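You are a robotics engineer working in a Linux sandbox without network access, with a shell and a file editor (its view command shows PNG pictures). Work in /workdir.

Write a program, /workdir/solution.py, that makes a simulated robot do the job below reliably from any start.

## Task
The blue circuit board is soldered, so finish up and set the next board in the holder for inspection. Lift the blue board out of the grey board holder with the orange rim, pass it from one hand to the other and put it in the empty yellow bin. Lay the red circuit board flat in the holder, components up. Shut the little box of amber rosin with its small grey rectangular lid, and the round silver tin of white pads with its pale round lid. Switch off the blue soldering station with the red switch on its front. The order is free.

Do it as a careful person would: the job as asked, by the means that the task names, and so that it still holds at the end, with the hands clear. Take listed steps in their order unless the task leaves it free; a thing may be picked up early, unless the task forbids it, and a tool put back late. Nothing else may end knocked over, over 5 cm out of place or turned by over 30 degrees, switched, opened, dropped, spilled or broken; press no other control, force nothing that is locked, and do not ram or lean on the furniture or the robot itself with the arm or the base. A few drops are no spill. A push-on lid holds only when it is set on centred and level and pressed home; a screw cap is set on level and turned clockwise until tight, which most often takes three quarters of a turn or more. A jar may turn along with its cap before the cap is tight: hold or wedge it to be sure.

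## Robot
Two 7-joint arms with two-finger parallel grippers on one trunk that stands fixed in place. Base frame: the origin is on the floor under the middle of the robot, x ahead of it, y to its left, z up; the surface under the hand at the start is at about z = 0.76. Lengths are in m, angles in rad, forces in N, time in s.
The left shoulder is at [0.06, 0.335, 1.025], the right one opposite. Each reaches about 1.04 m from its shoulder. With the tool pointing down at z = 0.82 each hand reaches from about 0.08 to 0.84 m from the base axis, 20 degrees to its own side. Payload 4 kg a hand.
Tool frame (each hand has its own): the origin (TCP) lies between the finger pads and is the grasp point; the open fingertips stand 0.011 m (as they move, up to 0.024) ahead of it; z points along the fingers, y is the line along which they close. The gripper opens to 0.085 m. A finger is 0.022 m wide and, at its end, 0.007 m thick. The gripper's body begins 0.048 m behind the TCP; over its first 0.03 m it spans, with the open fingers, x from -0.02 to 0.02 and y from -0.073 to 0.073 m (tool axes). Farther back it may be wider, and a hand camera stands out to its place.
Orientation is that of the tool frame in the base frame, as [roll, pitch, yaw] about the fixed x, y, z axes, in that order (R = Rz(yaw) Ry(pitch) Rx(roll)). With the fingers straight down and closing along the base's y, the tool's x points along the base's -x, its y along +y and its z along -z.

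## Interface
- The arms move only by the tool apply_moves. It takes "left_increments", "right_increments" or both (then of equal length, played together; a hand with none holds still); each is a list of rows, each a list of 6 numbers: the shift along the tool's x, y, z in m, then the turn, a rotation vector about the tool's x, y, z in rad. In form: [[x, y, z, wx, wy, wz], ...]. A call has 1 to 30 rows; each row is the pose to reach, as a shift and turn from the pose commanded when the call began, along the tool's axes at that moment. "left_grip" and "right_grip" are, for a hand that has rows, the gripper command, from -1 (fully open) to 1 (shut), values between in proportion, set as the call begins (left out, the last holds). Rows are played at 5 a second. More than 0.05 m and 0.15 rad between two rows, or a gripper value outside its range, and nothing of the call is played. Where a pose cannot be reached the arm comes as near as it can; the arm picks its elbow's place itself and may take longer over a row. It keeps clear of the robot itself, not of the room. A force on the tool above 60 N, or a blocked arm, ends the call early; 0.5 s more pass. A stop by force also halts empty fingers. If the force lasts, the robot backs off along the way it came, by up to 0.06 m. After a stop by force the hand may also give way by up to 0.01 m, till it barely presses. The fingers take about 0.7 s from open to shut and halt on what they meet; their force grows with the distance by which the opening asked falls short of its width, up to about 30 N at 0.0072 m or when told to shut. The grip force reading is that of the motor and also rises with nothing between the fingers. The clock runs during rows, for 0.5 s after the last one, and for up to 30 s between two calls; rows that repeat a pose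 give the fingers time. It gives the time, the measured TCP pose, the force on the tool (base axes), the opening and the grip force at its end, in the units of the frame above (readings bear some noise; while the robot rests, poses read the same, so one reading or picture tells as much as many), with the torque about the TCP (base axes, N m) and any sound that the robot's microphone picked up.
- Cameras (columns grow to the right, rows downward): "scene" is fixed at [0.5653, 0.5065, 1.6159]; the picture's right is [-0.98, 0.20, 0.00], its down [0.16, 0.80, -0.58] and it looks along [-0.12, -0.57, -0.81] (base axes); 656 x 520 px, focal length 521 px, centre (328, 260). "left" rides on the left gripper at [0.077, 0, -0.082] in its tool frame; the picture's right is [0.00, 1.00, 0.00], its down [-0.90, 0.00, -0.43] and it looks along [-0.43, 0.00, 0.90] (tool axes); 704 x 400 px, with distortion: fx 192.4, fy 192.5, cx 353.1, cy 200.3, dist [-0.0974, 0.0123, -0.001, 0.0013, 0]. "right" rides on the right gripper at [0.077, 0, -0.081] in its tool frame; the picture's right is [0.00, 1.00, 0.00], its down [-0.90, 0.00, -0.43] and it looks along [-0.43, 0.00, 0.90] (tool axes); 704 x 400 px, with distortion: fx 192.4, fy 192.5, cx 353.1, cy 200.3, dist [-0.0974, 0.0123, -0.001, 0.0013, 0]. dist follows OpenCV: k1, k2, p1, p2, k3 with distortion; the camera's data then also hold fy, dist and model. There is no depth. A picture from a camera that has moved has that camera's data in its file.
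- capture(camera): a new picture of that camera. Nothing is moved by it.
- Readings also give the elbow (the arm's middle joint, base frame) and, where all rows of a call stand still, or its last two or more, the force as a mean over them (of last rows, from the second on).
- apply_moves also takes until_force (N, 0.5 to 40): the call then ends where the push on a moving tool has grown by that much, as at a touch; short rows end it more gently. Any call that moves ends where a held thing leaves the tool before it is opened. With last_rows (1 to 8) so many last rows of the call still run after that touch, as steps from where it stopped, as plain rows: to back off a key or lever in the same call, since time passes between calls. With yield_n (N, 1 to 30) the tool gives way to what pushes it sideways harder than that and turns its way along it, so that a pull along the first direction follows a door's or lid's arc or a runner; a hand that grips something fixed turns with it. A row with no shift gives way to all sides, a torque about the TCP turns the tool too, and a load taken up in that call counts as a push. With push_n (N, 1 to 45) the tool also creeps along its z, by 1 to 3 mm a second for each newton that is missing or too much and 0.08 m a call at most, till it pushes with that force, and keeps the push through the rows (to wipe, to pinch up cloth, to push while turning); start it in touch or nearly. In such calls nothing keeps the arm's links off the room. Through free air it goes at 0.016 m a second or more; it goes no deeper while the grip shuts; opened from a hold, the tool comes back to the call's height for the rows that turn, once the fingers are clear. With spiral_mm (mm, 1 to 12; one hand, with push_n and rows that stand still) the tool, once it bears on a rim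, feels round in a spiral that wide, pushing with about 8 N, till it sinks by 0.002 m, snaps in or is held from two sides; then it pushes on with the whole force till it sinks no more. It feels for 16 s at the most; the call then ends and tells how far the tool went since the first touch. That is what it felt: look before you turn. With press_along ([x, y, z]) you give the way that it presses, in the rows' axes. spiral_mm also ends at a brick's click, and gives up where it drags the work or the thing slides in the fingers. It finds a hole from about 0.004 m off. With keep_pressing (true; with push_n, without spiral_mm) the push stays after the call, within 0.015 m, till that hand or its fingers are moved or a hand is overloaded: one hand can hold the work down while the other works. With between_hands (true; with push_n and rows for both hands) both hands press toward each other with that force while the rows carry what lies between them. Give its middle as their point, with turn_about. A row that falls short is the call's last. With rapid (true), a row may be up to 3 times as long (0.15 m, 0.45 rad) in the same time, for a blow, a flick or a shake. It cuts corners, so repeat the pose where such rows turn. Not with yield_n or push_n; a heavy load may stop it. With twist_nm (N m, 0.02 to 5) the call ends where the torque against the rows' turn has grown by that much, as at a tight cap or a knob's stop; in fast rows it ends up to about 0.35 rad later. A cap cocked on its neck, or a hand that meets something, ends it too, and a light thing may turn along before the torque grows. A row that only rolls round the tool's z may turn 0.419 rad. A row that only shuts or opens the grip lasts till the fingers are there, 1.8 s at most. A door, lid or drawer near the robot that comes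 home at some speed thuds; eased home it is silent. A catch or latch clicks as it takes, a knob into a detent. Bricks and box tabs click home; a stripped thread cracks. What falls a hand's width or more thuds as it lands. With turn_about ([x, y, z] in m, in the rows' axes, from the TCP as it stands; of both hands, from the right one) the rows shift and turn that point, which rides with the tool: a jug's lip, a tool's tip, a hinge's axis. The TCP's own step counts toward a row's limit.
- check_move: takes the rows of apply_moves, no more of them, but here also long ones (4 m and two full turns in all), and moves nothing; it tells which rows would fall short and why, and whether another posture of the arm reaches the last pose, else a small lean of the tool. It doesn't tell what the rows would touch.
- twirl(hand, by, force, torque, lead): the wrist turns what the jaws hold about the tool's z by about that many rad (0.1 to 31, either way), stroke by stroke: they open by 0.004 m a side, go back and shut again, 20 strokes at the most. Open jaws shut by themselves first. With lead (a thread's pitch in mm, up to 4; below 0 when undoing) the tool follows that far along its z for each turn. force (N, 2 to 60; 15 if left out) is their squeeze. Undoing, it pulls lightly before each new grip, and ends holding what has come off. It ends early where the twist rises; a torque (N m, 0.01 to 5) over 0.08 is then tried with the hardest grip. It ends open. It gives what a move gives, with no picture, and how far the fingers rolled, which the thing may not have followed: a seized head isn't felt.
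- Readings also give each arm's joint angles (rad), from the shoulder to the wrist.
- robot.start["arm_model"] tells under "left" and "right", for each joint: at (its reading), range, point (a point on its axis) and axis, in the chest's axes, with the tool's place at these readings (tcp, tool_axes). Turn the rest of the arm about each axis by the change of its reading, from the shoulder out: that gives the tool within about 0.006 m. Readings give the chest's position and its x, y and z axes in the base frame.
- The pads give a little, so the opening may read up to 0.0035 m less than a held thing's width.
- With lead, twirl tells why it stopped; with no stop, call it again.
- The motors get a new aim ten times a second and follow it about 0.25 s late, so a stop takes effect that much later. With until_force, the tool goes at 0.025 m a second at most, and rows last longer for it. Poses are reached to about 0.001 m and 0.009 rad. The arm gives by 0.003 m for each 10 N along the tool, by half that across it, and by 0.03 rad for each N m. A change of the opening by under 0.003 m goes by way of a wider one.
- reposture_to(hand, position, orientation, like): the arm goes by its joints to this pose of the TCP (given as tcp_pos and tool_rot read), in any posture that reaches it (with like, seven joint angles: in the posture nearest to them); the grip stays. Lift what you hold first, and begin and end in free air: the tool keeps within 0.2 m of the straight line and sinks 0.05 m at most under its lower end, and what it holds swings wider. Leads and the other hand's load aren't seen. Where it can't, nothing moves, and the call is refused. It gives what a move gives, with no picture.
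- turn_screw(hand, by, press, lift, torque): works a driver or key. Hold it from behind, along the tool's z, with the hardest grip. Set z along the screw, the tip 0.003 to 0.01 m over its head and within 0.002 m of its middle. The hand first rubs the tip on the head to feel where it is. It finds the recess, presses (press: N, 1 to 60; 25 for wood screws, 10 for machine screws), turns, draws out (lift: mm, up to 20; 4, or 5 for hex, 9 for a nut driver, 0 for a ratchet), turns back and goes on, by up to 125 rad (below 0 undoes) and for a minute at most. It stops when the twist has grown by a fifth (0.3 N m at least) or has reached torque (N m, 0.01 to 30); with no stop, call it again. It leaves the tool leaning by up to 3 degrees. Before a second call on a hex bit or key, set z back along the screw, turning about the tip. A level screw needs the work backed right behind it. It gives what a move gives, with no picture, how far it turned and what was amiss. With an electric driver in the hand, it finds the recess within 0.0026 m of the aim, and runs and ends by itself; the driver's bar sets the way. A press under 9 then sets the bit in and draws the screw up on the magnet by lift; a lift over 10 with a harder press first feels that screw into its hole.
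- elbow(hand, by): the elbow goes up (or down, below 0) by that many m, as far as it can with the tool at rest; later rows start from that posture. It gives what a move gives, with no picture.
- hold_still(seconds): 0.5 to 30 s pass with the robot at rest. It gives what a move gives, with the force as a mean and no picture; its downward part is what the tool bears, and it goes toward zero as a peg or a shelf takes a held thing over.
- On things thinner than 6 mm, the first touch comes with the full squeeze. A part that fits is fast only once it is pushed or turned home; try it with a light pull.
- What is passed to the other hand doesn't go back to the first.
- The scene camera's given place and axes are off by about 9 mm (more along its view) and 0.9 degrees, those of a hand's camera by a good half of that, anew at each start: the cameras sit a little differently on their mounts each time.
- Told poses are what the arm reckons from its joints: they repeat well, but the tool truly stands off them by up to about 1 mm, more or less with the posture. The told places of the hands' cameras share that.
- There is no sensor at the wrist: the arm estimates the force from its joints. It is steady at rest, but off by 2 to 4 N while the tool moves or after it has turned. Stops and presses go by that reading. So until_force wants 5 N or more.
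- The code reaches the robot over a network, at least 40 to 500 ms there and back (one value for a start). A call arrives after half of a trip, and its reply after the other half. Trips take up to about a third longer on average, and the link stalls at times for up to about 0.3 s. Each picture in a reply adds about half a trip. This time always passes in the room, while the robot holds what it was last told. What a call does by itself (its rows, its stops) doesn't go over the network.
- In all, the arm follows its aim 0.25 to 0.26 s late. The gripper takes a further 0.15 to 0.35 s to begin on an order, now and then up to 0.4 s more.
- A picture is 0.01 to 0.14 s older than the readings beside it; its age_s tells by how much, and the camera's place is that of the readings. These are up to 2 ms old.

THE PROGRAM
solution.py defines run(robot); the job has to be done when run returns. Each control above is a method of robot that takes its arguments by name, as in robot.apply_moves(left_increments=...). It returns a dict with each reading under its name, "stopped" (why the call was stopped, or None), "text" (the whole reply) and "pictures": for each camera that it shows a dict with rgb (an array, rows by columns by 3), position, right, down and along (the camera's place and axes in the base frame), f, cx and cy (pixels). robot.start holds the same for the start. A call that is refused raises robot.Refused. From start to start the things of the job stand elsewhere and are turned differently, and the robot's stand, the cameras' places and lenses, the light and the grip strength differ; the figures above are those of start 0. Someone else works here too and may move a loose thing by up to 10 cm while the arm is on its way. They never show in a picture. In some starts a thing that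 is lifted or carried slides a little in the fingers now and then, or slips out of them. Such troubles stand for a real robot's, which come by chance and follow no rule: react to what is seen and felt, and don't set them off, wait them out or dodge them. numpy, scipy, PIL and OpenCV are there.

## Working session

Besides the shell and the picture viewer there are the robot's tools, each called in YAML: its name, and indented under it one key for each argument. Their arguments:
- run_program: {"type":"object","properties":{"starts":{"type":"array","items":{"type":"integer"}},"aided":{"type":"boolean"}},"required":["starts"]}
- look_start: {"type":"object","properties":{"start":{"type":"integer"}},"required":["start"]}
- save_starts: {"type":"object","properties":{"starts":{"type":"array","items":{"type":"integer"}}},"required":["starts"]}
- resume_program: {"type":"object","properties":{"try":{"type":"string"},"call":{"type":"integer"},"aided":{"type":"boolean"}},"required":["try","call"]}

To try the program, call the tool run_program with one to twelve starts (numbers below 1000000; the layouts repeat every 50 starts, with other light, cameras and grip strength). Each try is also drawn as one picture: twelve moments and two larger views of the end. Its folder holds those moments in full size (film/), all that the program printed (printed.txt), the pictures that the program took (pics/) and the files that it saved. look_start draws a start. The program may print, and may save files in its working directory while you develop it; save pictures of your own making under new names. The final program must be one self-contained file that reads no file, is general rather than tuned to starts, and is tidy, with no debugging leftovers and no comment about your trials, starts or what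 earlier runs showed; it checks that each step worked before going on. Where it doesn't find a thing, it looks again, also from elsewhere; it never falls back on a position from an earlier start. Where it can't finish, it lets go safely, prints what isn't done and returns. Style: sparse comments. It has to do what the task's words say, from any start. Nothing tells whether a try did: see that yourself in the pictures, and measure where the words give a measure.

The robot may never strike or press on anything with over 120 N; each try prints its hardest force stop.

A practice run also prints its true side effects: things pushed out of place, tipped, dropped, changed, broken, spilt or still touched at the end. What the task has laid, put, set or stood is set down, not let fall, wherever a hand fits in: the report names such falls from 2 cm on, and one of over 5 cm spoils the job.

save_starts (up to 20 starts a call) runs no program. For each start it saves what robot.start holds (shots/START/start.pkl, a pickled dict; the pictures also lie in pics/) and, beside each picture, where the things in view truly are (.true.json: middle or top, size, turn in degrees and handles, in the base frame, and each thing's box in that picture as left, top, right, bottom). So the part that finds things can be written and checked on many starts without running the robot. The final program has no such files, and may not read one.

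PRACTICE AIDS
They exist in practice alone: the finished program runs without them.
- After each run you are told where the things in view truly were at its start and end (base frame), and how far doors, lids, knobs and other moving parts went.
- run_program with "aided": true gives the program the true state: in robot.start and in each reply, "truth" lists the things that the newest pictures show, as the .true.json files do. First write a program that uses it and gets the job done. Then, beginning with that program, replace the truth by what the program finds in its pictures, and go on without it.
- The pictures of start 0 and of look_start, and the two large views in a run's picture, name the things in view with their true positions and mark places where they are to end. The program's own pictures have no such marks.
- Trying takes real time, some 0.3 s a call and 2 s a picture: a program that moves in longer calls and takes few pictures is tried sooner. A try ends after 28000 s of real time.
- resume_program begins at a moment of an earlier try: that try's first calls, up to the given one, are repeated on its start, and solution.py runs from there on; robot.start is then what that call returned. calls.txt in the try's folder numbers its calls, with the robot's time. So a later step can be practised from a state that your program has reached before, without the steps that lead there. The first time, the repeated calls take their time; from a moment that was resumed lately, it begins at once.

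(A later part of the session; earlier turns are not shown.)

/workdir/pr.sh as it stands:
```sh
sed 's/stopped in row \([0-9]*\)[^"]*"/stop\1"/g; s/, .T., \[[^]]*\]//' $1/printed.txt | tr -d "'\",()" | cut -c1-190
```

run_program:
  starts: [0,4,1]
  aided: true

```text
start 0: the program ran to its end; ended at 154 s after 118 calls; force stops 0; side effects: none; picture: runs/006_start0/film.png
truly, at the start (base frame, m): blue power board middle [0.58, 0.07, 0.779], turned -90.0 degrees; yellow parts bin middle [0.324, 0.282, 0.79], turned 0.0 degrees; salvaged circuit board middle [0.366, -0.043, 0.765], turned 174.0 degrees; board holder bed top [0.58, 0.07, 0.774], turned -90.0 degrees; rosin box middle [0.562, -0.375, 0.766], turned 11.0 degrees; alcohol pad tin middle [0.448, 0.087, 0.771], turned 40.0 degrees; soldering station switch middle [0.743, 0.084, 0.803], turned to 12.0 degrees (shut -12.0, open 12.0); laptop fan wheel middle [0.349, -0.254, 0.785], turned to 0.0 degrees (shut 0.0, open 360.0); battery lock slider middle [0.309, -0.231, 0.791], slid to 0.0 (shut 0.0, open 0.003); card reader middle [0.526, -0.19, 0.764], turned 77.0 degrees; drive caddy middle [0.466, -0.294, 0.785], turned -96.0 degrees; dust brush middle [0.524, 0.008, 0.765], turned 90.0 degrees; alcohol tin lid middle [0.32, 0.07, 0.761], turned -90.0 degrees; board holder middle [0.58, 0.07, 0.77], turned -90.0 degrees; rosin box lid middle [0.59, -0.28, 0.762], turned -90.0 degrees; iron cord middle [0.62, 0.195, 0.771]
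truly, at the end (base frame, m): blue power board middle [0.581, 0.069, 0.779], turned -90.0 degrees; yellow parts bin middle [0.324, 0.282, 0.79], turned 0.0 degrees; salvaged circuit board middle [0.579, 0.07, 0.788], turned -90.0 degrees; board holder bed top [0.58, 0.07, 0.774], turned -90.0 degrees; rosin box middle [0.552, -0.376, 0.766], turned 12.0 degrees; alcohol pad tin middle [0.448, 0.088, 0.771], turned 41.0 degrees; soldering station switch middle [0.743, 0.084, 0.803], turned to 12.0 degrees (shut -12.0, open 12.0); rosin box lid middle [0.563, -0.375, 0.775], turned -169.0 degrees; data cable plug middle [0.666, -0.375, 0.763], turned 87.0 degrees; drive caddy middle [0.466, -0.294, 0.785], turned -96.0 degrees; mouse main button middle [0.542, -0.499, 0.779], slid to -0.0 (shut 0.0, open 0.001); mouse menu button middle [0.567, -0.504, 0.779], slid to -0.0 (shut 0.0, open 0.001); mouse wheel middle [0.554, -0.503, 0.776], turned to 0.0 degrees (shut 0.0, open 360.0); ashtray collar middle [0.72, -0.361, 0.847], turned -102.0 degrees; cup ashtray middle [0.72, -0.361, 0.805], turned -102.0 degrees; computer mouse middle [0.549, -0.528, 0.774], turned -102.0 degrees
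truly, parts that move: soldering station switch turns from -12 (shut) to 12 (open) degrees: 12 at the start, 12 to 12 on the way, 12 at the end; laptop fan wheel turns from 0 (shut) to 360 (open) degrees: 0 at the start, 0 to 0 on the way, 0 at the end; battery lock slider slides from 0 (shut) to 3 (open) mm: 0 at the start, 0 to 0 on the way, 0 at the end; laptop lid turns from 0 (shut) to 130 (open) degrees: -0 at the start, -0 to -0 on the way, -0 at the end; mouse main button slides from 0 (shut) to 1 (open) mm: -0 at the start, -0 to -0 on the way, -0 at the end; caddy screw turns from 0 (shut) to 720 (open) degrees: 0 at the start, 0 to 0 on the way, 0 at the end; caddy screw turns from 0 (shut) to 720 (open) degrees: 0 at the start, 0 to 0 on the way, 0 at the end; iron heat dial turns from -120 (shut) to 120 (open) degrees: -120 at the start, -120 to -120 on the way, -120 at the end

start 4: the program ran to its end; ended at 152 s after 113 calls; force stops 0; side effects: stock board doesn't lie flat; picture: runs/006_start4/film.png
truly, at the start (base frame, m): blue power board middle [0.58, 0.07, 0.779], turned -90.0 degrees; yellow parts bin middle [0.418, 0.254, 0.79], turned -12.0 degrees; salvaged circuit board middle [0.456, -0.042, 0.765], turned -36.0 degrees; board holder bed top [0.58, 0.07, 0.774], turned -90.0 degrees; rosin box middle [0.665, -0.079, 0.766], turned 38.0 degrees; alcohol pad tin middle [0.323, -0.012, 0.771], turned -21.0 degrees; soldering station switch middle [0.743, 0.084, 0.803], turned to 12.0 degrees (shut -12.0, open 12.0); card reader middle [0.526, -0.19, 0.764], turned 77.0 degrees; drive caddy middle [0.466, -0.294, 0.785], turned -96.0 degrees; rosin box lid middle [0.59, -0.28, 0.762], turned -90.0 degrees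; laptop fan wheel middle [0.349, -0.254, 0.785], turned to 0.0 degrees (shut 0.0, open 360.0); rechargeable cell middle [0.578, 0.281, 0.767], turned -113.0 degrees; soldering iron middle [0.706, 0.24, 0.803], turned -90.0 degrees; rechargeable cell middle [0.566, 0.314, 0.767], turned -82.0 degrees; iron cord middle [0.62, 0.195, 0.771]; screw carton lid middle [0.699, -0.17, 0.777], turned -98.0 degrees
truly, at the end (base frame, m): blue power board middle [0.581, 0.07, 0.779], turned -90.0 degrees; yellow parts bin middle [0.418, 0.254, 0.79], turned -12.0 degrees; salvaged circuit board middle [0.58, 0.071, 0.787], turned -89.0 degrees; board holder bed top [0.58, 0.07, 0.774], turned -90.0 degrees; rosin box middle [0.657, -0.078, 0.766], turned 38.0 degrees; alcohol pad tin middle [0.322, -0.011, 0.771], turned -22.0 degrees; soldering station switch middle [0.743, 0.084, 0.803], turned to 12.0 degrees (shut -12.0, open 12.0); rosin box lid middle [0.667, -0.079, 0.775], turned -142.0 degrees; screw carton lid middle [0.699, -0.17, 0.777], turned -98.0 degrees; small screw carton middle [0.699, -0.17, 0.768], turned -98.0 degrees; cross screwdriver middle [0.683, 0.06, 0.768], turned 82.0 degrees; paste pot lid middle [0.75, 0.005, 0.78], turned -90.0 degrees; thermal paste pot middle [0.75, 0.005, 0.769], turned -90.0 degrees; solid state drive middle [0.785, -0.088, 0.763], turned -6.0 degrees; board holder middle [0.58, 0.07, 0.77], turned -90.0 degrees; dust brush middle [0.524, 0.008, 0.765], turned 90.0 degrees
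truly, parts that move: soldering station switch turns from -12 (shut) to 12 (open) degrees: 12 at the start, 12 to 12 on the way, 12 at the end; laptop fan wheel turns from 0 (shut) to 360 (open) degrees: 0 at the start, 0 to 0 on the way, 0 at the end; laptop lid turns from 0 (shut) to 130 (open) degrees: -0 at the start, -0 to -0 on the way, -0 at the end; battery lock slider slides from 0 (shut) to 3 (open) mm: 0 at the start, 0 to 0 on the way, 0 at the end; mouse main button slides from 0 (shut) to 1 (open) mm: -0 at the start, -0 to -0 on the way, -0 at the end; caddy screw turns from 0 (shut) to 720 (open) degrees: 0 at the start, 0 to 0 on the way, 0 at the end; iron heat dial turns from -120 (shut) to 120 (open) degrees: -120 at the start, -120 to -120 on the way, -120 at the end; pad minus key slides from 0 (shut) to 3 (open) mm: -0 at the start, -0 to -0 on the way, -0 at the end

start 1: the program ran to its end; ended at 153 s after 116 calls; force stops 0; side effects: stock board doesn't lie flat; picture: runs/006_start1/film.png
truly, at the start (base frame, m): blue power board middle [0.58, 0.07, 0.779], turned -90.0 degrees; yellow parts bin middle [0.338, 0.214, 0.79], turned 64.0 degrees; salvaged circuit board middle [0.415, -0.046, 0.765], turned -75.0 degrees; board holder bed top [0.58, 0.07, 0.774], turned -90.0 degrees; rosin box middle [0.546, -0.115, 0.766], turned -34.0 degrees; alcohol pad tin middle [0.302, -0.083, 0.771], turned 78.0 degrees; soldering station switch middle [0.743, 0.084, 0.803], turned to 12.0 degrees (shut -12.0, open 12.0); drive caddy middle [0.466, -0.294, 0.785], turned -96.0 degrees; card reader middle [0.526, -0.19, 0.764], turned 77.0 degrees; laptop fan wheel middle [0.349, -0.254, 0.785], turned to 0.0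 degrees (shut 0.0, open 360.0); rosin box lid middle [0.59, -0.28, 0.762], turned -90.0 degrees; battery lock slider middle [0.309, -0.231, 0.791], slid to 0.0 (shut 0.0, open 0.003); memory module middle [0.354, -0.391, 0.786], turned -96.0 degrees; laptop middle [0.383, -0.384, 0.78], turned -96.0 degrees; ashtray collar middle [0.72, -0.361, 0.847], turned -102.0 degrees; laptop lid middle [0.384, -0.384, 0.764], turned to -0.0 degrees (shut 0.0, open 130.0)
truly, at the end (base frame, m): blue power board middle [0.58, 0.07, 0.779], turned -90.0 degrees; yellow parts bin middle [0.338, 0.214, 0.79], turned 64.0 degrees; salvaged circuit board middle [0.582, 0.069, 0.788], turned -90.0 degrees; board holder bed top [0.58, 0.07, 0.774], turned -90.0 degrees; rosin box middle [0.546, -0.115, 0.766], turned -36.0 degrees; alcohol pad tin middle [0.302, -0.083, 0.771], turned 78.0 degrees; soldering station switch middle [0.743, 0.084, 0.803], turned to 12.0 degrees (shut -12.0, open 12.0); rosin box lid middle [0.547, -0.114, 0.776], turned -34.0 degrees; card reader middle [0.526, -0.19, 0.764], turned 77.0 degrees; dust brush middle [0.524, 0.008, 0.765], turned 90.0 degrees; caddy screw middle [0.442, -0.232, 0.79], turned to 0.0 degrees (shut 0.0, open 720.0); screw carton lid middle [0.699, -0.17, 0.777], turned -98.0 degrees; small screw carton middle [0.699, -0.17, 0.768], turned -98.0 degrees; board holder middle [0.58, 0.07, 0.77], turned -90.0 degrees; drive caddy middle [0.466, -0.294, 0.785], turned -96.0 degrees; cross screwdriver middle [0.683, 0.06, 0.768], turned 82.0 degrees
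truly, parts that move: soldering station switch turns from -12 (shut) to 12 (open) degrees: 12 at the start, 12 to 12 on the way, 12 at the end; laptop fan wheel turns from 0 (shut) to 360 (open) degrees: 0 at the start, 0 to 0 on the way, 0 at the end; battery lock slider slides from 0 (shut) to 3 (open) mm: 0 at the start, 0 to 0 on the way, 0 at the end; laptop lid turns from 0 (shut) to 130 (open) degrees: -0 at the start, -0 to -0 on the way, -0 at the end; mouse main button slides from 0 (shut) to 1 (open) mm: -0 at the start, -0 to -0 on the way, -0 at the end; caddy screw turns from 0 (shut) to 720 (open) degrees: 0 at the start, 0 to 0 on the way, 0 at the end; iron heat dial turns from -120 (shut) to 120 (open) degrees: -120 at the start, -120 to -120 on the way, -120 at the end; pad enter key slides from 0 (shut) to 3 (open) mm: -0 at the start, -0 to -0 on the way, -0 at the end
```

```bash
cd /workdir; for s in 0 4 1; do echo == $s; sh pr.sh runs/006_start$s | awk '/^(TIN|ROSIN)/{split(prev,a,"F "); getline l1; getline l2; gsub(/TRUE|alcohol|rosin|centre:|foot_top_z:|  /,"",l1); gsub(/TRUE|alcohol|rosin|centre:|foot_top_z:.*|  /,"",l2); print $0, a[2], l1, l2} {prev=$0}'; done; sh pr.sh runs/006_start0 | grep -E "^step|^hold"
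```

```text
== 0
TIN 10 [-2.6 0.0 8.9] w 0.0629 29.8 []    tin lid { [0.443 0.079 0.784] yaw: -90.0 tilt: 0  [0.782 0.786]}    pad tin { [0.448 0.087 0.771] yaw: 41.0 tilt: 0 
TIN 8 [-0.3 0.9 8.2] w 0.0629 29.8 []    tin lid { [0.444 0.081 0.784] yaw: -90.0 tilt: 0  [0.782 0.786]}    pad tin { [0.448 0.087 0.771] yaw: 41.0 tilt: 0 
TIN 6 [-0.2 1.3 7.5] w 0.0629 29.5 []    tin lid { [0.445 0.082 0.784] yaw: -91.0 tilt: 1  [0.782 0.786]}    pad tin { [0.448 0.087 0.771] yaw: 41.0 tilt: 0 
TIN 5 [-0.7 0.7 8.0] w 0.0629 30.0 []    tin lid { [0.445 0.083 0.784] yaw: -91.0 tilt: 0  [0.782 0.786]}    pad tin { [0.448 0.087 0.771] yaw: 41.0 tilt: 0 
TIN 4 [-1.8 1.2 8.5] w 0.0629 30.5 []    tin lid { [0.446 0.084 0.784] yaw: -91.0 tilt: 0  [0.783 0.786]}    pad tin { [0.448 0.087 0.771] yaw: 41.0 tilt: 0 
TIN 3 [-0.5 1.4 9.6] w 0.0629 29.7 []    tin lid { [0.447 0.085 0.786] yaw: -90.0 tilt: 0  [0.784 0.787]}    pad tin { [0.448 0.087 0.771] yaw: 41.0 tilt: 0 
TIN 2 [-2.2 2.8 11.9] w 0.0629 29.7 []    tin lid { [0.447 0.086 0.786] yaw: -91.0 tilt: 0  [0.784 0.787]}    pad tin { [0.446 0.087 0.771] yaw: 41.0 tilt: 0 
TIN 1 [-2.9 1.7 10.0] w 0.0629 29.6 []    tin lid { [0.447 0.086 0.786] yaw: -90.0 tilt: 0  [0.784 0.787]}    pad tin { [0.446 0.087 0.771] yaw: 41.0 tilt: 0 
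TIN 0 [-1.4 2.5 11.1] w 0.0629 29.3 [heard: snap]    tin lid { [0.448 0.088 0.785] yaw: -90.0 tilt: 0  [0.783 0.786]}    pad tin { [0.448 0.088 0.771] yaw: 41.0 tilt: 0 
ROSIN 8 [-3.0 0.3 5.0] w 0.017 28.9 []    box lid { [0.57 -0.373 0.774] yaw: -169.0 tilt: 0  [0.772 0.776]}    box { [0.563 -0.375 0.766] yaw: 11.0 tilt: 0 
ROSIN 6 [1.3 -1.4 5.2] w 0.017 30.1 []    box lid { [0.568 -0.374 0.774] yaw: -169.0 tilt: 0  [0.772 0.776]}    box { [0.56 -0.376 0.766] yaw: 11.0 tilt: 0 
ROSIN 5 [-2.3 1.5 4.8] w 0.0167 28.9 []    box lid { [0.567 -0.375 0.774] yaw: -169.0 tilt: 0  [0.772 0.776]}    box { [0.56 -0.376 0.766] yaw: 11.0 tilt: 0 
ROSIN 4 [-1.2 -0.5 4.7] w 0.0167 29.8 []    box lid { [0.566 -0.374 0.774] yaw: -169.0 tilt: 0  [0.772 0.776]}    box { [0.558 -0.375 0.766] yaw: 11.0 tilt: 0 
ROSIN 3 [-1.1 -0.6 4.4] w 0.0167 29.7 []    box lid { [0.566 -0.374 0.774] yaw: -169.0 tilt: 0  [0.772 0.776]}    box { [0.558 -0.375 0.766] yaw: 11.0 tilt: 0 
ROSIN 2 [-1.7 2.6 5.3] w 0.0167 30.1 []    box lid { [0.565 -0.375 0.774] yaw: -169.0 tilt: 0  [0.772 0.776]}    box { [0.556 -0.376 0.766] yaw: 12.0 tilt: 0 
ROSIN 1 [0.5 -0.8 6.4] w 0.0167 29.3 []    box lid { [0.563 -0.375 0.774] yaw: -169.0 tilt: 0  [0.772 0.776]}    box { [0.554 -0.376 0.766] yaw: 11.0 tilt: 0 
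ROSIN 0 [0.7 -0.2 4.4] w 0.0167 29.4 []    box lid { [0.563 -0.375 0.774] yaw: -169.0 tilt: 0  [0.772 0.776]}    box { [0.552 -0.376 0.766] yaw: 12.0 tilt: 0 
== 4
TIN 10 [-1.5 1.9 12.6] w 0.0626 19.7 []    tin lid { [0.314 -0.007 0.784] yaw: -90.0 tilt: 0  [0.783 0.786]}    pad tin { [0.323 -0.012 0.771] yaw: -21.0 tilt: 0 
TIN 8 [-2.1 0.4 12.0] w 0.0626 20.1 []    tin lid { [0.317 -0.008 0.784] yaw: -90.0 tilt: 0  [0.782 0.786]}    pad tin { [0.324 -0.013 0.771] yaw: -22.0 tilt: 0 
TIN 6 [0.4 0.9 10.9] w 0.0626 20.1 []    tin lid { [0.319 -0.009 0.784] yaw: -90.0 tilt: 0  [0.782 0.786]}    pad tin { [0.324 -0.013 0.771] yaw: -22.0 tilt: 0 
TIN 5 [-0.7 4.0 7.9] w 0.0626 19.6 []    tin lid { [0.319 -0.009 0.784] yaw: -90.0 tilt: 0  [0.782 0.786]}    pad tin { [0.324 -0.013 0.771] yaw: -22.0 tilt: 0 
TIN 4 [-0.6 1.7 11.4] w 0.0626 19.7 []    tin lid { [0.32 -0.01 0.784] yaw: -90.0 tilt: 0  [0.783 0.786]}    pad tin { [0.324 -0.013 0.771] yaw: -22.0 tilt: 0 
TIN 3 [-2.4 0.1 10.9] w 0.0626 19.7 []    tin lid { [0.32 -0.01 0.784] yaw: -90.0 tilt: 0  [0.783 0.786]}    pad tin { [0.324 -0.013 0.771] yaw: -22.0 tilt: 0 
TIN 2 [0.6 1.5 11.0] w 0.0626 20.1 []    tin lid { [0.322 -0.011 0.784] yaw: -90.0 tilt: 0  [0.783 0.786]}    pad tin { [0.324 -0.013 0.771] yaw: -22.0 tilt: 0 
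TIN 1 [0.3 3.3 12.5] w 0.0626 19.5 [heard: snap]    tin lid { [0.322 -0.011 0.785] yaw: -90.0 tilt: 0  [0.783 0.786]}    pad tin { [0.322 -0.011 0.771] yaw: -22.0 tilt: 0 
ROSIN 8 [0.8 -0.5 3.7] w 0.0169 20.3 []    box lid { [0.672 -0.086 0.774] yaw: -142.0 tilt: 0  [0.772 0.776]}    box { [0.665 -0.079 0.766] yaw: 38.0 tilt: 0 
ROSIN 6 [0.5 -0.5 5.1] w 0.0169 20.4 []    box lid { [0.671 -0.084 0.774] yaw: -142.0 tilt: 0  [0.772 0.776]}    box { [0.663 -0.079 0.766] yaw: 38.0 tilt: 0 
ROSIN 5 [-0.4 -0.8 3.7] w 0.0169 19.9 []    box lid { [0.67 -0.083 0.774] yaw: -142.0 tilt: 0  [0.772 0.776]}    box { [0.663 -0.079 0.766] yaw: 38.0 tilt: 0 
ROSIN 4 [-2.3 -0.5 4.9] w 0.0169 20.0 []    box lid { [0.669 -0.083 0.774] yaw: -142.0 tilt: 0  [0.772 0.776]}    box { [0.661 -0.079 0.766] yaw: 38.0 tilt: 0 
ROSIN 3 [-1.2 0.5 6.0] w 0.0169 19.7 []    box lid { [0.669 -0.082 0.774] yaw: -142.0 tilt: 0  [0.772 0.776]}    box { [0.661 -0.079 0.766] yaw: 38.0 tilt: 0 
ROSIN 2 [-1.1 -0.1 6.6] w 0.0169 19.9 []    box lid { [0.668 -0.081 0.774] yaw: -142.0 tilt: 0  [0.772 0.776]}    box { [0.66 -0.078 0.766] yaw: 38.0 tilt: 0 
ROSIN 1 [-1.1 -0.4 3.2] w 0.0169 19.7 []    box lid { [0.667 -0.08 0.774] yaw: -142.0 tilt: 0  [0.772 0.776]}    box { [0.657 -0.079 0.766] yaw: 38.0 tilt: 0 
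ROSIN 0 [-0.5 -0.7 3.2] w 0.0169 19.6 []    box lid { [0.667 -0.079 0.774] yaw: -142.0 tilt: 0  [0.772 0.776]}    box { [0.657 -0.078 0.766] yaw: 38.0 tilt: 0 
== 1
TIN 10 [0.2 0.5 7.8] w 0.0628 31.0 []    tin lid { [0.302 -0.094 0.784] yaw: -90.0 tilt: 0  [0.783 0.786]}    pad tin { [0.302 -0.083 0.771] yaw: 78.0 tilt: 0 
TIN 8 [-0.5 0.7 7.0] w 0.0628 30.7 []    tin lid { [0.303 -0.092 0.784] yaw: -90.0 tilt: 0  [0.783 0.786]}    pad tin { [0.302 -0.083 0.771] yaw: 78.0 tilt: 0 
TIN 6 [-0.6 1.5 8.9] w 0.0628 31.2 []    tin lid { [0.303 -0.09 0.784] yaw: -90.0 tilt: 0  [0.783 0.786]}    pad tin { [0.302 -0.083 0.771] yaw: 78.0 tilt: 0 
TIN 5 [0.5 1.7 8.1] w 0.0628 30.9 []    tin lid { [0.303 -0.088 0.784] yaw: -91.0 tilt: 0  [0.783 0.786]}    pad tin { [0.302 -0.083 0.771] yaw: 78.0 tilt: 0 
TIN 4 [0.4 1.3 8.9] w 0.0628 30.5 []    tin lid { [0.303 -0.088 0.784] yaw: -91.0 tilt: 0  [0.783 0.786]}    pad tin { [0.302 -0.083 0.771] yaw: 78.0 tilt: 0 
TIN 3 [-1.9 0.7 7.5] w 0.0628 30.5 []    tin lid { [0.302 -0.087 0.784] yaw: -90.0 tilt: 0  [0.783 0.786]}    pad tin { [0.302 -0.083 0.771] yaw: 78.0 tilt: 0 
TIN 2 [-0.8 0.3 10.0] w 0.0628 30.7 []    tin lid { [0.303 -0.086 0.786] yaw: -90.0 tilt: 0  [0.784 0.787]}    pad tin { [0.302 -0.086 0.771] yaw: 78.0 tilt: 0 
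TIN 1 [-2.1 4.5 11.6] w 0.0628 30.7 []    tin lid { [0.302 -0.084 0.786] yaw: -90.0 tilt: 0  [0.784 0.787]}    pad tin { [0.302 -0.083 0.771] yaw: 78.0 tilt: 0 
TIN 0 [-2.6 2.8 11.1] w 0.0628 30.6 []    tin lid { [0.302 -0.084 0.786] yaw: -90.0 tilt: 0  [0.784 0.787]}    pad tin { [0.302 -0.083 0.771] yaw: 78.0 tilt: 0 
ROSIN 8 [-1.7 -1.2 8.1] w 0.0168 30.7 []    box lid { [0.547 -0.114 0.776] yaw: -6.0 tilt: 0  [0.774 0.778]}    box { [0.547 -0.115 0.766] yaw: -34.0 tilt: 1 
ROSIN 6 [-1.5 -1.2 8.1] w 0.0168 30.2 []    box lid { [0.546 -0.114 0.776] yaw: -13.0 tilt: 1  [0.774 0.778]}    box { [0.546 -0.114 0.766] yaw: -35.0 tilt: 1 
ROSIN 5 [-3.0 -1.8 6.5] w 0.0168 31.1 []    box lid { [0.547 -0.114 0.776] yaw: -17.0 tilt: 1  [0.774 0.778]}    box { [0.547 -0.114 0.766] yaw: -35.0 tilt: 0 
ROSIN 4 [-3.0 -0.9 8.0] w 0.0168 31.4 []    box lid { [0.548 -0.114 0.776] yaw: -20.0 tilt: 0  [0.774 0.778]}    box { [0.547 -0.115 0.766] yaw: -35.0 tilt: 1 
ROSIN 3 [-1.3 0.7 7.9] w 0.0168 30.8 []    box lid { [0.548 -0.114 0.776] yaw: -24.0 tilt: 1  [0.774 0.778]}    box { [0.547 -0.114 0.766] yaw: -36.0 tilt: 0 
ROSIN 2 [-1.2 -0.8 6.6] w 0.0168 30.3 []    box lid { [0.547 -0.114 0.776] yaw: -27.0 tilt: 0  [0.774 0.778]}    box { [0.546 -0.114 0.766] yaw: -36.0 tilt: 0 
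ROSIN 1 [-1.0 -1.5 9.1] w 0.0168 30.9 []    box lid { [0.547 -0.114 0.776] yaw: -30.0 tilt: 0  [0.774 0.778]}    box { [0.547 -0.115 0.766] yaw: -35.0 tilt: 0 
ROSIN 0 [-2.3 -1.1 8.8] w 0.0168 30.8 []    box lid { [0.546 -0.115 0.776] yaw: -34.0 tilt: 1  [0.774 0.778]}    box { [0.546 -0.115 0.766] yaw: -35.0 tilt: 1 
step [0.2 0.3 0.8] [-0. -2.  1.]
step [0.2 0.3 0.7] [-0. -2.  1.]
step [0.2 0.3 0.7] [-0. -2.  1.]
step [0.8 0.9 0.7] [-0. -2.  1.]
step [0.9 0.8 0.6] [-0. -2.  1.]
step [0.9 0.8 0.6] [-0. -2.  1.]
step [0.9 0.8 0.6] [-0. -2.  1.]
step [-0.1  0.3  0.8] [-0. -2.  1.]
step [-0.1  0.4  0.9] [-0. -2.  1.]
step [-0.1  0.3  0.9] [-0. -2.  1.]
step [-0.1  0.4  0.9] [-0. -2.  1.]
step [-0.1  0.4  0.9] [-0. -2.  1.]
step [-0.4  1.3  0.7] [-0. -2.  1.]
step [-0.4  1.3  0.7] [-0. -2.  1.]
step [-0.4  1.3  0.7] [-0. -2.  1.]
step [-0.4  1.3  0.7] [-0. -2.  1.]
step [-0.4  1.3  0.7] [-0. -2.  1.]
step [-0.4  1.3  0.7] [-0. -2.  1.]
step [0.2 0.4 0.9] [ 0. -2. -0.]
step [0.2 0.4 0.9] [-0. -2.  1.]
hold [0.2 0.5 0.9]
hold [0.2 0.5 0.9]
hold [0.2 0.5 0.9]
```

```bash
cd /workdir && ls . dev runs && cat dev/base0.py dev/kin0.py dev/x0.py
```

```text
.:
dev
mont.py
pics
pr.sh
rel.py
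runs
shots
solution.py
start0
summ.py
v

dev:
ba0.py
base0.py
cam0.py
kin0.py
m1.py
mon.py
t0.py
x0.py

runs:
003_start0
004_start0
005_start0
006_start0
006_start1
006_start4
import numpy as np, pickle, time
from scipy.spatial.transform import Rotation as Rot

def down(yaw=0.0, tilt=0.0, roll=0.0):
    # tilt>0: fingers lean forward (away from the camera side)
    return Rot.from_euler('z', yaw).as_matrix() @ Rot.from_euler('y', -tilt).as_matrix() @ Rot.from_euler('x', roll).as_matrix() @ np.diag([-1., 1, -1])

class B:
    def __init__(s, robot):
        s.r = robot; s.last = robot.start; s.shots = []
    def pose(s, h):
        return np.array(s.last[h + '_tcp_pos']), Rot.from_euler('xyz', s.last[h + '_tool_rot']).as_matrix()
    def call(s, name, **k):
        out = getattr(s.r, name)(**k)
        s.last = {**s.last, **out}
        return out
    def go(s, h, p, R, grip=None, step=0.03, turn=0.12, **k):
        for _ in range(4):
            p0, R0 = s.pose(h)
            d = R0.T @ (np.array(p) - p0); w = Rot.from_matrix(R0.T @ R).as_rotvec()
            n = int(max(1, np.ceil(np.linalg.norm(d) / step), np.ceil(np.linalg.norm(w) / turn)))
            rows = [[*(d * i / n), *(w * i / n)] for i in range(1, min(n, 30) + 1)]
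            a = {h + '_increments': np.array(rows).tolist(), **k}
            if grip is not None: a[h + '_grip'] = grip
            out = s.call('apply_moves', **a)
            if n <= 30 or out['stopped']: break
        p1, R1 = s.pose(h)
        print(h, 't', out['t'], 'err mm', ((p1 - p) * 1000).round(1), 'rot', Rot.from_matrix(R1.T @ R).as_rotvec().round(4), out['stopped'], out[h + '_ft_force'], 'w', out[h+'_width'], 'q', out[h+'_joint angles'], list(out.get('pictures', {})))
        return out
    def shot(s, c, tag=''):
        out = s.call('capture', camera=c)
        pic = dict(out['pictures'][c]); pic['cam'] = c; pic['tag'] = tag
        if c != 'scene':
            pic['p'], pic['R'] = s.pose(c); pic['width'] = s.last[c + '_width']
        pic['state'] = {k: v for k, v in s.last.items() if k not in ('pictures', 'text', 'arm_model')}
        s.shots.append(pic)
        return out
    def save(s):
        pickle.dump(s.shots, open('shots.pkl', 'wb'))

def skew(a): return np.array([[0,-a[2],a[1]],[a[2],0,-a[0]],[-a[1],a[0],0]])
class Arm:
    def __init__(s, m, chest):
        s.at=np.array(m['at']); s.lo,s.hi=np.array(m['range']).T
        s.pt=np.array(m['point'])+chest; s.ax=np.array(m['axis']); s.ax/=np.linalg.norm(s.ax,axis=1)[:,None]
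        s.tcp=np.array(m['tcp'])+chest; s.R=Rot.from_matrix(np.array(m['tool_axes']).T).as_matrix()
        s.K=[skew(a) for a in s.ax]; s.K2=[k@k for k in s.K]
    def fk(s,q):
        R=np.eye(3);t=np.zeros(3);P=[];A=[]
        for i,d in enumerate(q-s.at):
            P.append(R@s.pt[i]+t);A.append(R@s.ax[i])
            R=R@(np.eye(3)+np.sin(d)*s.K[i]+(1-np.cos(d))*s.K2[i]); t=P[-1]-R@s.pt[i]
        return R@s.tcp+t,R@s.R,np.array(P),np.array(A)
    def ik(s,p,R,q,n=80):
        q=np.array(q,float)
        for it in range(n):
            p0,R0,P,A=s.fk(q)
            e=np.r_[p-p0,0.3*Rot.from_matrix(R@R0.T).as_rotvec()]
            J=np.vstack([np.cross(A,p0-P).T,0.3*A.T]); Ji=J.T@np.linalg.inv(J@J.T+1e-4*np.eye(6))
            g=np.zeros(7); g[2]=-q[2]*0.3*(it<n-20)
            d=Ji@e+g-Ji@(J@g); q=np.clip(q+d*min(1,0.3/max(abs(d).max(),1e-9)),s.lo+.05,s.hi-.05)
        return q,np.linalg.norm(e)
def tip(w): return 0.011+np.sqrt(0.0571**2-(w/2-0.0049)**2)-0.043
def G(w): return float(np.clip(1-2*w/0.085,-1,1))
def brief(o,h): return (o['t'],o['stopped'],o[h+'_tcp_pos'],o[h+'_tool_rot'],'F',o[h+'_ft_force'],'T',o[h+'_wrist_torque'],'w',o[h+'_width'],o[h+'_grip_force'],[l for l in o['text'].split('\n') if not l.startswith(('t:','left_','right_','chest','left joints','right joints'))])

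def tip(w): return 0.0111+0.955*(np.sqrt(0.0571**2-(w/2-0.0049)**2)-0.043)
def Rz(a): return Rot.from_euler('z',a).as_matrix()
class X(B):
    def __init__(s,robot):
        B.__init__(s,robot); s.T={}
        s.A={h:Arm(robot.start['arm_model'][h],robot.start['chest position']) for h in ('left','right')}
        s.note(robot.start)
    def note(s,o):
        for t in o.get('truth') or []: s.T[t['name']]=t
    def call(s,name,**k):
        o=B.call(s,name,**k); s.note(o); return o
    def tr(s,n):
        t=s.T[n]; print('   TRUE',n,{k:v for k,v in t.items() if k in('centre','yaw','tilt','foot_top_z','now')}); return np.array(t['centre']),np.radians(t.get('yaw',0))
    def jump(s,h,p,R):
        q,e=s.A[h].ik(np.array(p),R,s.last[h+'_joint angles'])
        if e>1e-3:
            q,e=s.A[h].ik(np.array(p),R,[0.3,.6,0,1.5,0,1,0])
        o=s.call('reposture_to',hand=h,position=list(map(float,p)),orientation=Rot.from_matrix(R).as_euler('xyz').tolist(),like=q.tolist())
        print('jump',round(e,4),q.round(2),brief(o,h))
    def go(s,h,p,R,grip=None,step=0.02,turn=0.12,hold=0,**k):
        p0,R0=s.pose(h); p=np.array(p)
        d=R0.T@(p-p0); w=Rot.from_matrix(R0.T@R).as_rotvec()
        n=min(30-hold,int(max(1,np.ceil(np.linalg.norm(d)/step),np.ceil(np.linalg.norm(w)/turn))))
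        rows=[[*(d*min(i/n,1)),*(w*min(i/n,1))] for i in range(1,n+hold+1)]
        a={h+'_increments':np.array(rows).tolist(),**k}
        if grip is not None: a[h+'_grip']=grip
        o=s.call('apply_moves',**a); p1,R1=s.pose(h)
        print(h[0],'e',((p1-p)*1000).round(1),(Rot.from_matrix(R1.T@R).as_rotvec()*1000).round(0),brief(o,h)[2:])
        return o
    def fine(s,h,p,R,n=2,**k):
        for i in range(n): s.go(h,p,R,hold=2,**k)
    def grip(s,h,g,n=4):
        o=s.call('apply_moves',**{h+'_increments':[[0]*6]*n,h+'_grip':g}); print('grip',brief(o,h)); return o
Z=np.array([0,0,1.])
```

```bash
cd /workdir && cat dev/cam0.py dev/ba0.py summ.py mont.py pr.sh rel.py
```

```text
import numpy as np, cv2, pickle
from scipy.spatial.transform import Rotation as Rot
from scipy.optimize import least_squares
class V:
    def __init__(s, pic, fix=np.zeros(6)):
        s.pic=pic; s.rgb=np.asarray(pic['rgb'])
        s.R0=Rot.from_matrix(np.array([pic['right'],pic['down'],pic['along']]).T).as_matrix(); s.p0=np.array(pic['position'])
        s.K=np.array([[pic['f'],0,pic['cx']],[0,pic.get('fy',pic['f']),pic['cy']],[0,0,1.]]); s.d=np.array(pic.get('dist',np.zeros(5)),float)
        s.set(fix)
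    def set(s,fix):
        s.p=s.p0+s.R0@fix[:3]; s.R=s.R0@Rot.from_rotvec(fix[3:6]).as_matrix()
    def proj(s,P):
        c=(np.asarray(P)-s.p)@s.R; z=np.maximum(c[...,2],1e-6); x=c[...,0]/z;y=c[...,1]/z
        r=x*x+y*y;k1,k2,p1,p2,k3=s.d;g=1+r*(k1+r*(k2+r*k3))
        return np.stack([(x*g+2*p1*x*y+p2*(r+2*x*x))*s.K[0,0]+s.K[0,2],(y*g+p1*(r+2*y*y)+2*p2*x*y)*s.K[1,1]+s.K[1,2]],-1)
    def norm(s,uv):
        n=cv2.undistortPointsIter(np.asarray(uv,float).reshape(-1,1,2),s.K,s.d,None,None,(3,60,1e-9)).reshape(-1,2)
        n=np.c_[n,np.ones(len(n))]; return n/np.linalg.norm(n,axis=1,keepdims=True)
    def rays(s,uv): return s.norm(uv)@s.R.T
    def plane(s,uv,z):
        r=s.rays(uv); return s.p+r*((z-s.p[2])/r[:,2:])
    def top(s,c,half,res,z):
        n=int(round(half/res)); a=np.arange(-n,n+1)*res
        X,Y=np.meshgrid(c[0]+a,c[1]+a,indexing='ij'); P=np.stack([X,Y,np.full_like(X,z)],-1)
        uv=np.clip(s.proj(P),-1e4,1e4).astype(np.float32)
        return cv2.remap(s.rgb,uv[...,0],uv[...,1],cv2.INTER_CUBIC),uv,P
def tri(vs,uvs):
    A=np.zeros((3,3));b=np.zeros(3)
    for v,uv in zip(vs,uvs):
        r=v.rays([uv])[0];M=np.eye(3)-np.outer(r,r);A+=M;b+=M@v.p
    return np.linalg.solve(A,b)
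import sys; sys.path.insert(0,'dev')
from cam0 import *
def calib(vs,extra=False,verbose=True):
    sift=cv2.SIFT_create(contrastThreshold=0.02)
    F=[]
    for v in vs:
        h=v.p[2]-0.76; res=h/250
        c=v.plane([[352,160]],0.76)[0]
        im,uv,P=v.top(c,res*350,res,0.765)
        ok=((uv[...,0]>5)&(uv[...,0]<698)&(uv[...,1]>5)&(uv[...,1]<235)).astype(np.uint8)
        k,d=sift.detectAndCompute(cv2.cvtColor(im,cv2.COLOR_RGB2GRAY),cv2.erode(ok,np.ones((9,9))))
        pt=np.array([x.pt for x in k])-0.25
        W=np.c_[P[0,0,0]+pt[:,1]*res,P[0,0,1]+pt[:,0]*res,np.full(len(pt),0.765)]
        F.append((W,v.proj(W),d))
    M=[]
    for i in range(len(vs)):
        for j in range(i):
            m=cv2.BFMatcher().knnMatch(F[i][2],F[j][2],k=2)
            m=[(a.queryIdx,a.trainIdx) for a,b in m if a.distance<0.7*b.distance and np.linalg.norm(F[i][0][a.queryIdx]-F[j][0][a.trainIdx])<0.03]
            if len(m)>5 and np.linalg.norm(vs[i].p-vs[j].p)>0.03:
                m=np.array(m); M.append((i,j,F[i][1][m[:,0]],F[j][1][m[:,1]]))
    K0=vs[0].K.copy()
    def res(x,pts=False):
        for v in vs:
            v.set(x)
            if extra: v.K=K0+np.array([[x[6],0,x[7]],[0,x[6],x[8]],[0,0,0]])*100
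        o=[];Q=[]
        for i,j,a,b in M:
            ra,rb=vs[i].rays(a),vs[j].rays(b);t=vs[j].p-vs[i].p;t/=np.linalg.norm(t)
            e=np.cross(ra,rb)@t/np.sqrt((np.cross(t,ra)**2).sum(1)+(np.cross(t,rb)**2).sum(1))
            o.append(e*192)
            if pts:
                n=np.cross(ra,rb); s=(np.cross(vs[j].p-vs[i].p,rb)*n).sum(1)/(n*n).sum(1); Q.append((vs[i].p+ra*s[:,None])[(abs(e*192)<.5)&(np.linalg.norm(n,axis=1)>.25)])
        return np.vstack(Q) if pts else np.concatenate(o+[x[:3]/0.005*0.3,x[3:6]/0.01*.3])
    r=least_squares(res,np.zeros(9 if extra else 6),loss='soft_l1',f_scale=1,x_scale=0.01)
    r=least_squares(res,r.x,loss='cauchy',f_scale=0.3,x_scale=0.01)
    if verbose:
        print('n',len(r.fun),'med',np.median(abs(r.fun)),'x',(r.x*1000).round(2),'sd',(np.sqrt(np.diag(np.linalg.inv(r.jac.T@r.jac)))*0.25*1000).round(2))
        Q=res(r.x,True); print(np.histogram(Q[:,2],np.arange(0.752,0.772,0.001))[0])
    res(r.x)
    return r.x
if __name__=='__main__':
    S=pickle.load(open(sys.argv[1]+'/shots.pkl','rb'))
    for c in ('left','right'):
        for e in (False,True):
            calib([V(s) for s in S if s['cam']==c and s['along'][2]<-0.6],e)
import json,glob,sys,pickle
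import numpy as np
def truth(s):
    T={}
    for c in ('scene','left','right'):
        for t in json.load(open(f'shots/{s}/pics/000_{c}.true.json'))['things']:
            T.setdefault(t['name'],t)
    return T
if __name__=='__main__':
    S=sorted(int(p.split('/')[1]) for p in glob.glob('shots/*'))
    A={s:truth(s) for s in S}
    names=sorted({n for s in S for n in A[s]})
    for n in names:
        print(n)
        for s in S:
            t=A[s].get(n)
            if t: print('  ',s,{k:v for k,v in t.items() if k not in('name','box','corners','moves')}.values())
    for s in S:
        st=pickle.load(open(f'shots/{s}/start.pkl','rb'))
        print(s,st['left_tcp_pos'],st['right_tcp_pos'],st['chest position'],st['chest axes'][0],st['pictures']['scene']['position'],st['pictures']['scene']['along'],st['pictures']['left']['f'],st['pictures']['right']['f'])
import sys
from PIL import Image, ImageDraw
# mont.py out cols scale [crop x0,y0,x1,y1|-] files...
out,cols,sc,crop=sys.argv[1],int(sys.argv[2]),float(sys.argv[3]),sys.argv[4]
ims=[]
for f in sys.argv[5:]:
    im=Image.open(f).convert('RGB')
    if crop!='-': im=im.crop(tuple(map(int,crop.split(','))))
    im=im.resize((int(im.width*sc),int(im.height*sc)),Image.BICUBIC)
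    ImageDraw.Draw(im).text((2,2),'/'.join(f.split('/')[-3::2]),fill=(0,255,255))
    ims.append(im)
w=max(i.width for i in ims);h=max(i.height for i in ims)
W=Image.new('RGB',(w*cols,h*((len(ims)+cols-1)//cols)))
for i,im in enumerate(ims): W.paste(im,(w*(i%cols),h*(i//cols)))
W.save('v/'+out+'.png')
sed 's/stopped in row \([0-9]*\)[^"]*"/stop\1"/g; s/, .T., \[[^]]*\]//' $1/printed.txt | tr -d "'\",()" | cut -c1-190
from summ import *
import cv2
S=sorted(int(p.split('/')[1]) for p in glob.glob('shots/*'))
A={s:truth(s) for s in S}
fixed={}
for s in S:
    T=A[s]
    o=np.array(T['board holder bed']['top'][:2])-[0.58,0.07]
    row=[]
    for n in ('rosin box','alcohol pad tin','salvaged circuit board','yellow parts bin'):
        t=T.get(n)
        row.append('%6.3f %6.3f %5d'%(*(np.array(t['centre'][:2])-o),t['yaw']) if t else '  none             ')
    print('%2d'%s,o.round(2),T['board holder bed']['yaw'],T['board holder bed']['top'][2],' | '.join(row))
    for n,t in T.items():
        if 'centre' in t: fixed.setdefault(n,set()).add((tuple((np.array(t['centre'])-[*o,0]).round(3).tolist()),tuple(t.get('size',())),t.get('yaw')))
for n,v in sorted(fixed.items()):
    if len(v)<6: print(n,v)
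```

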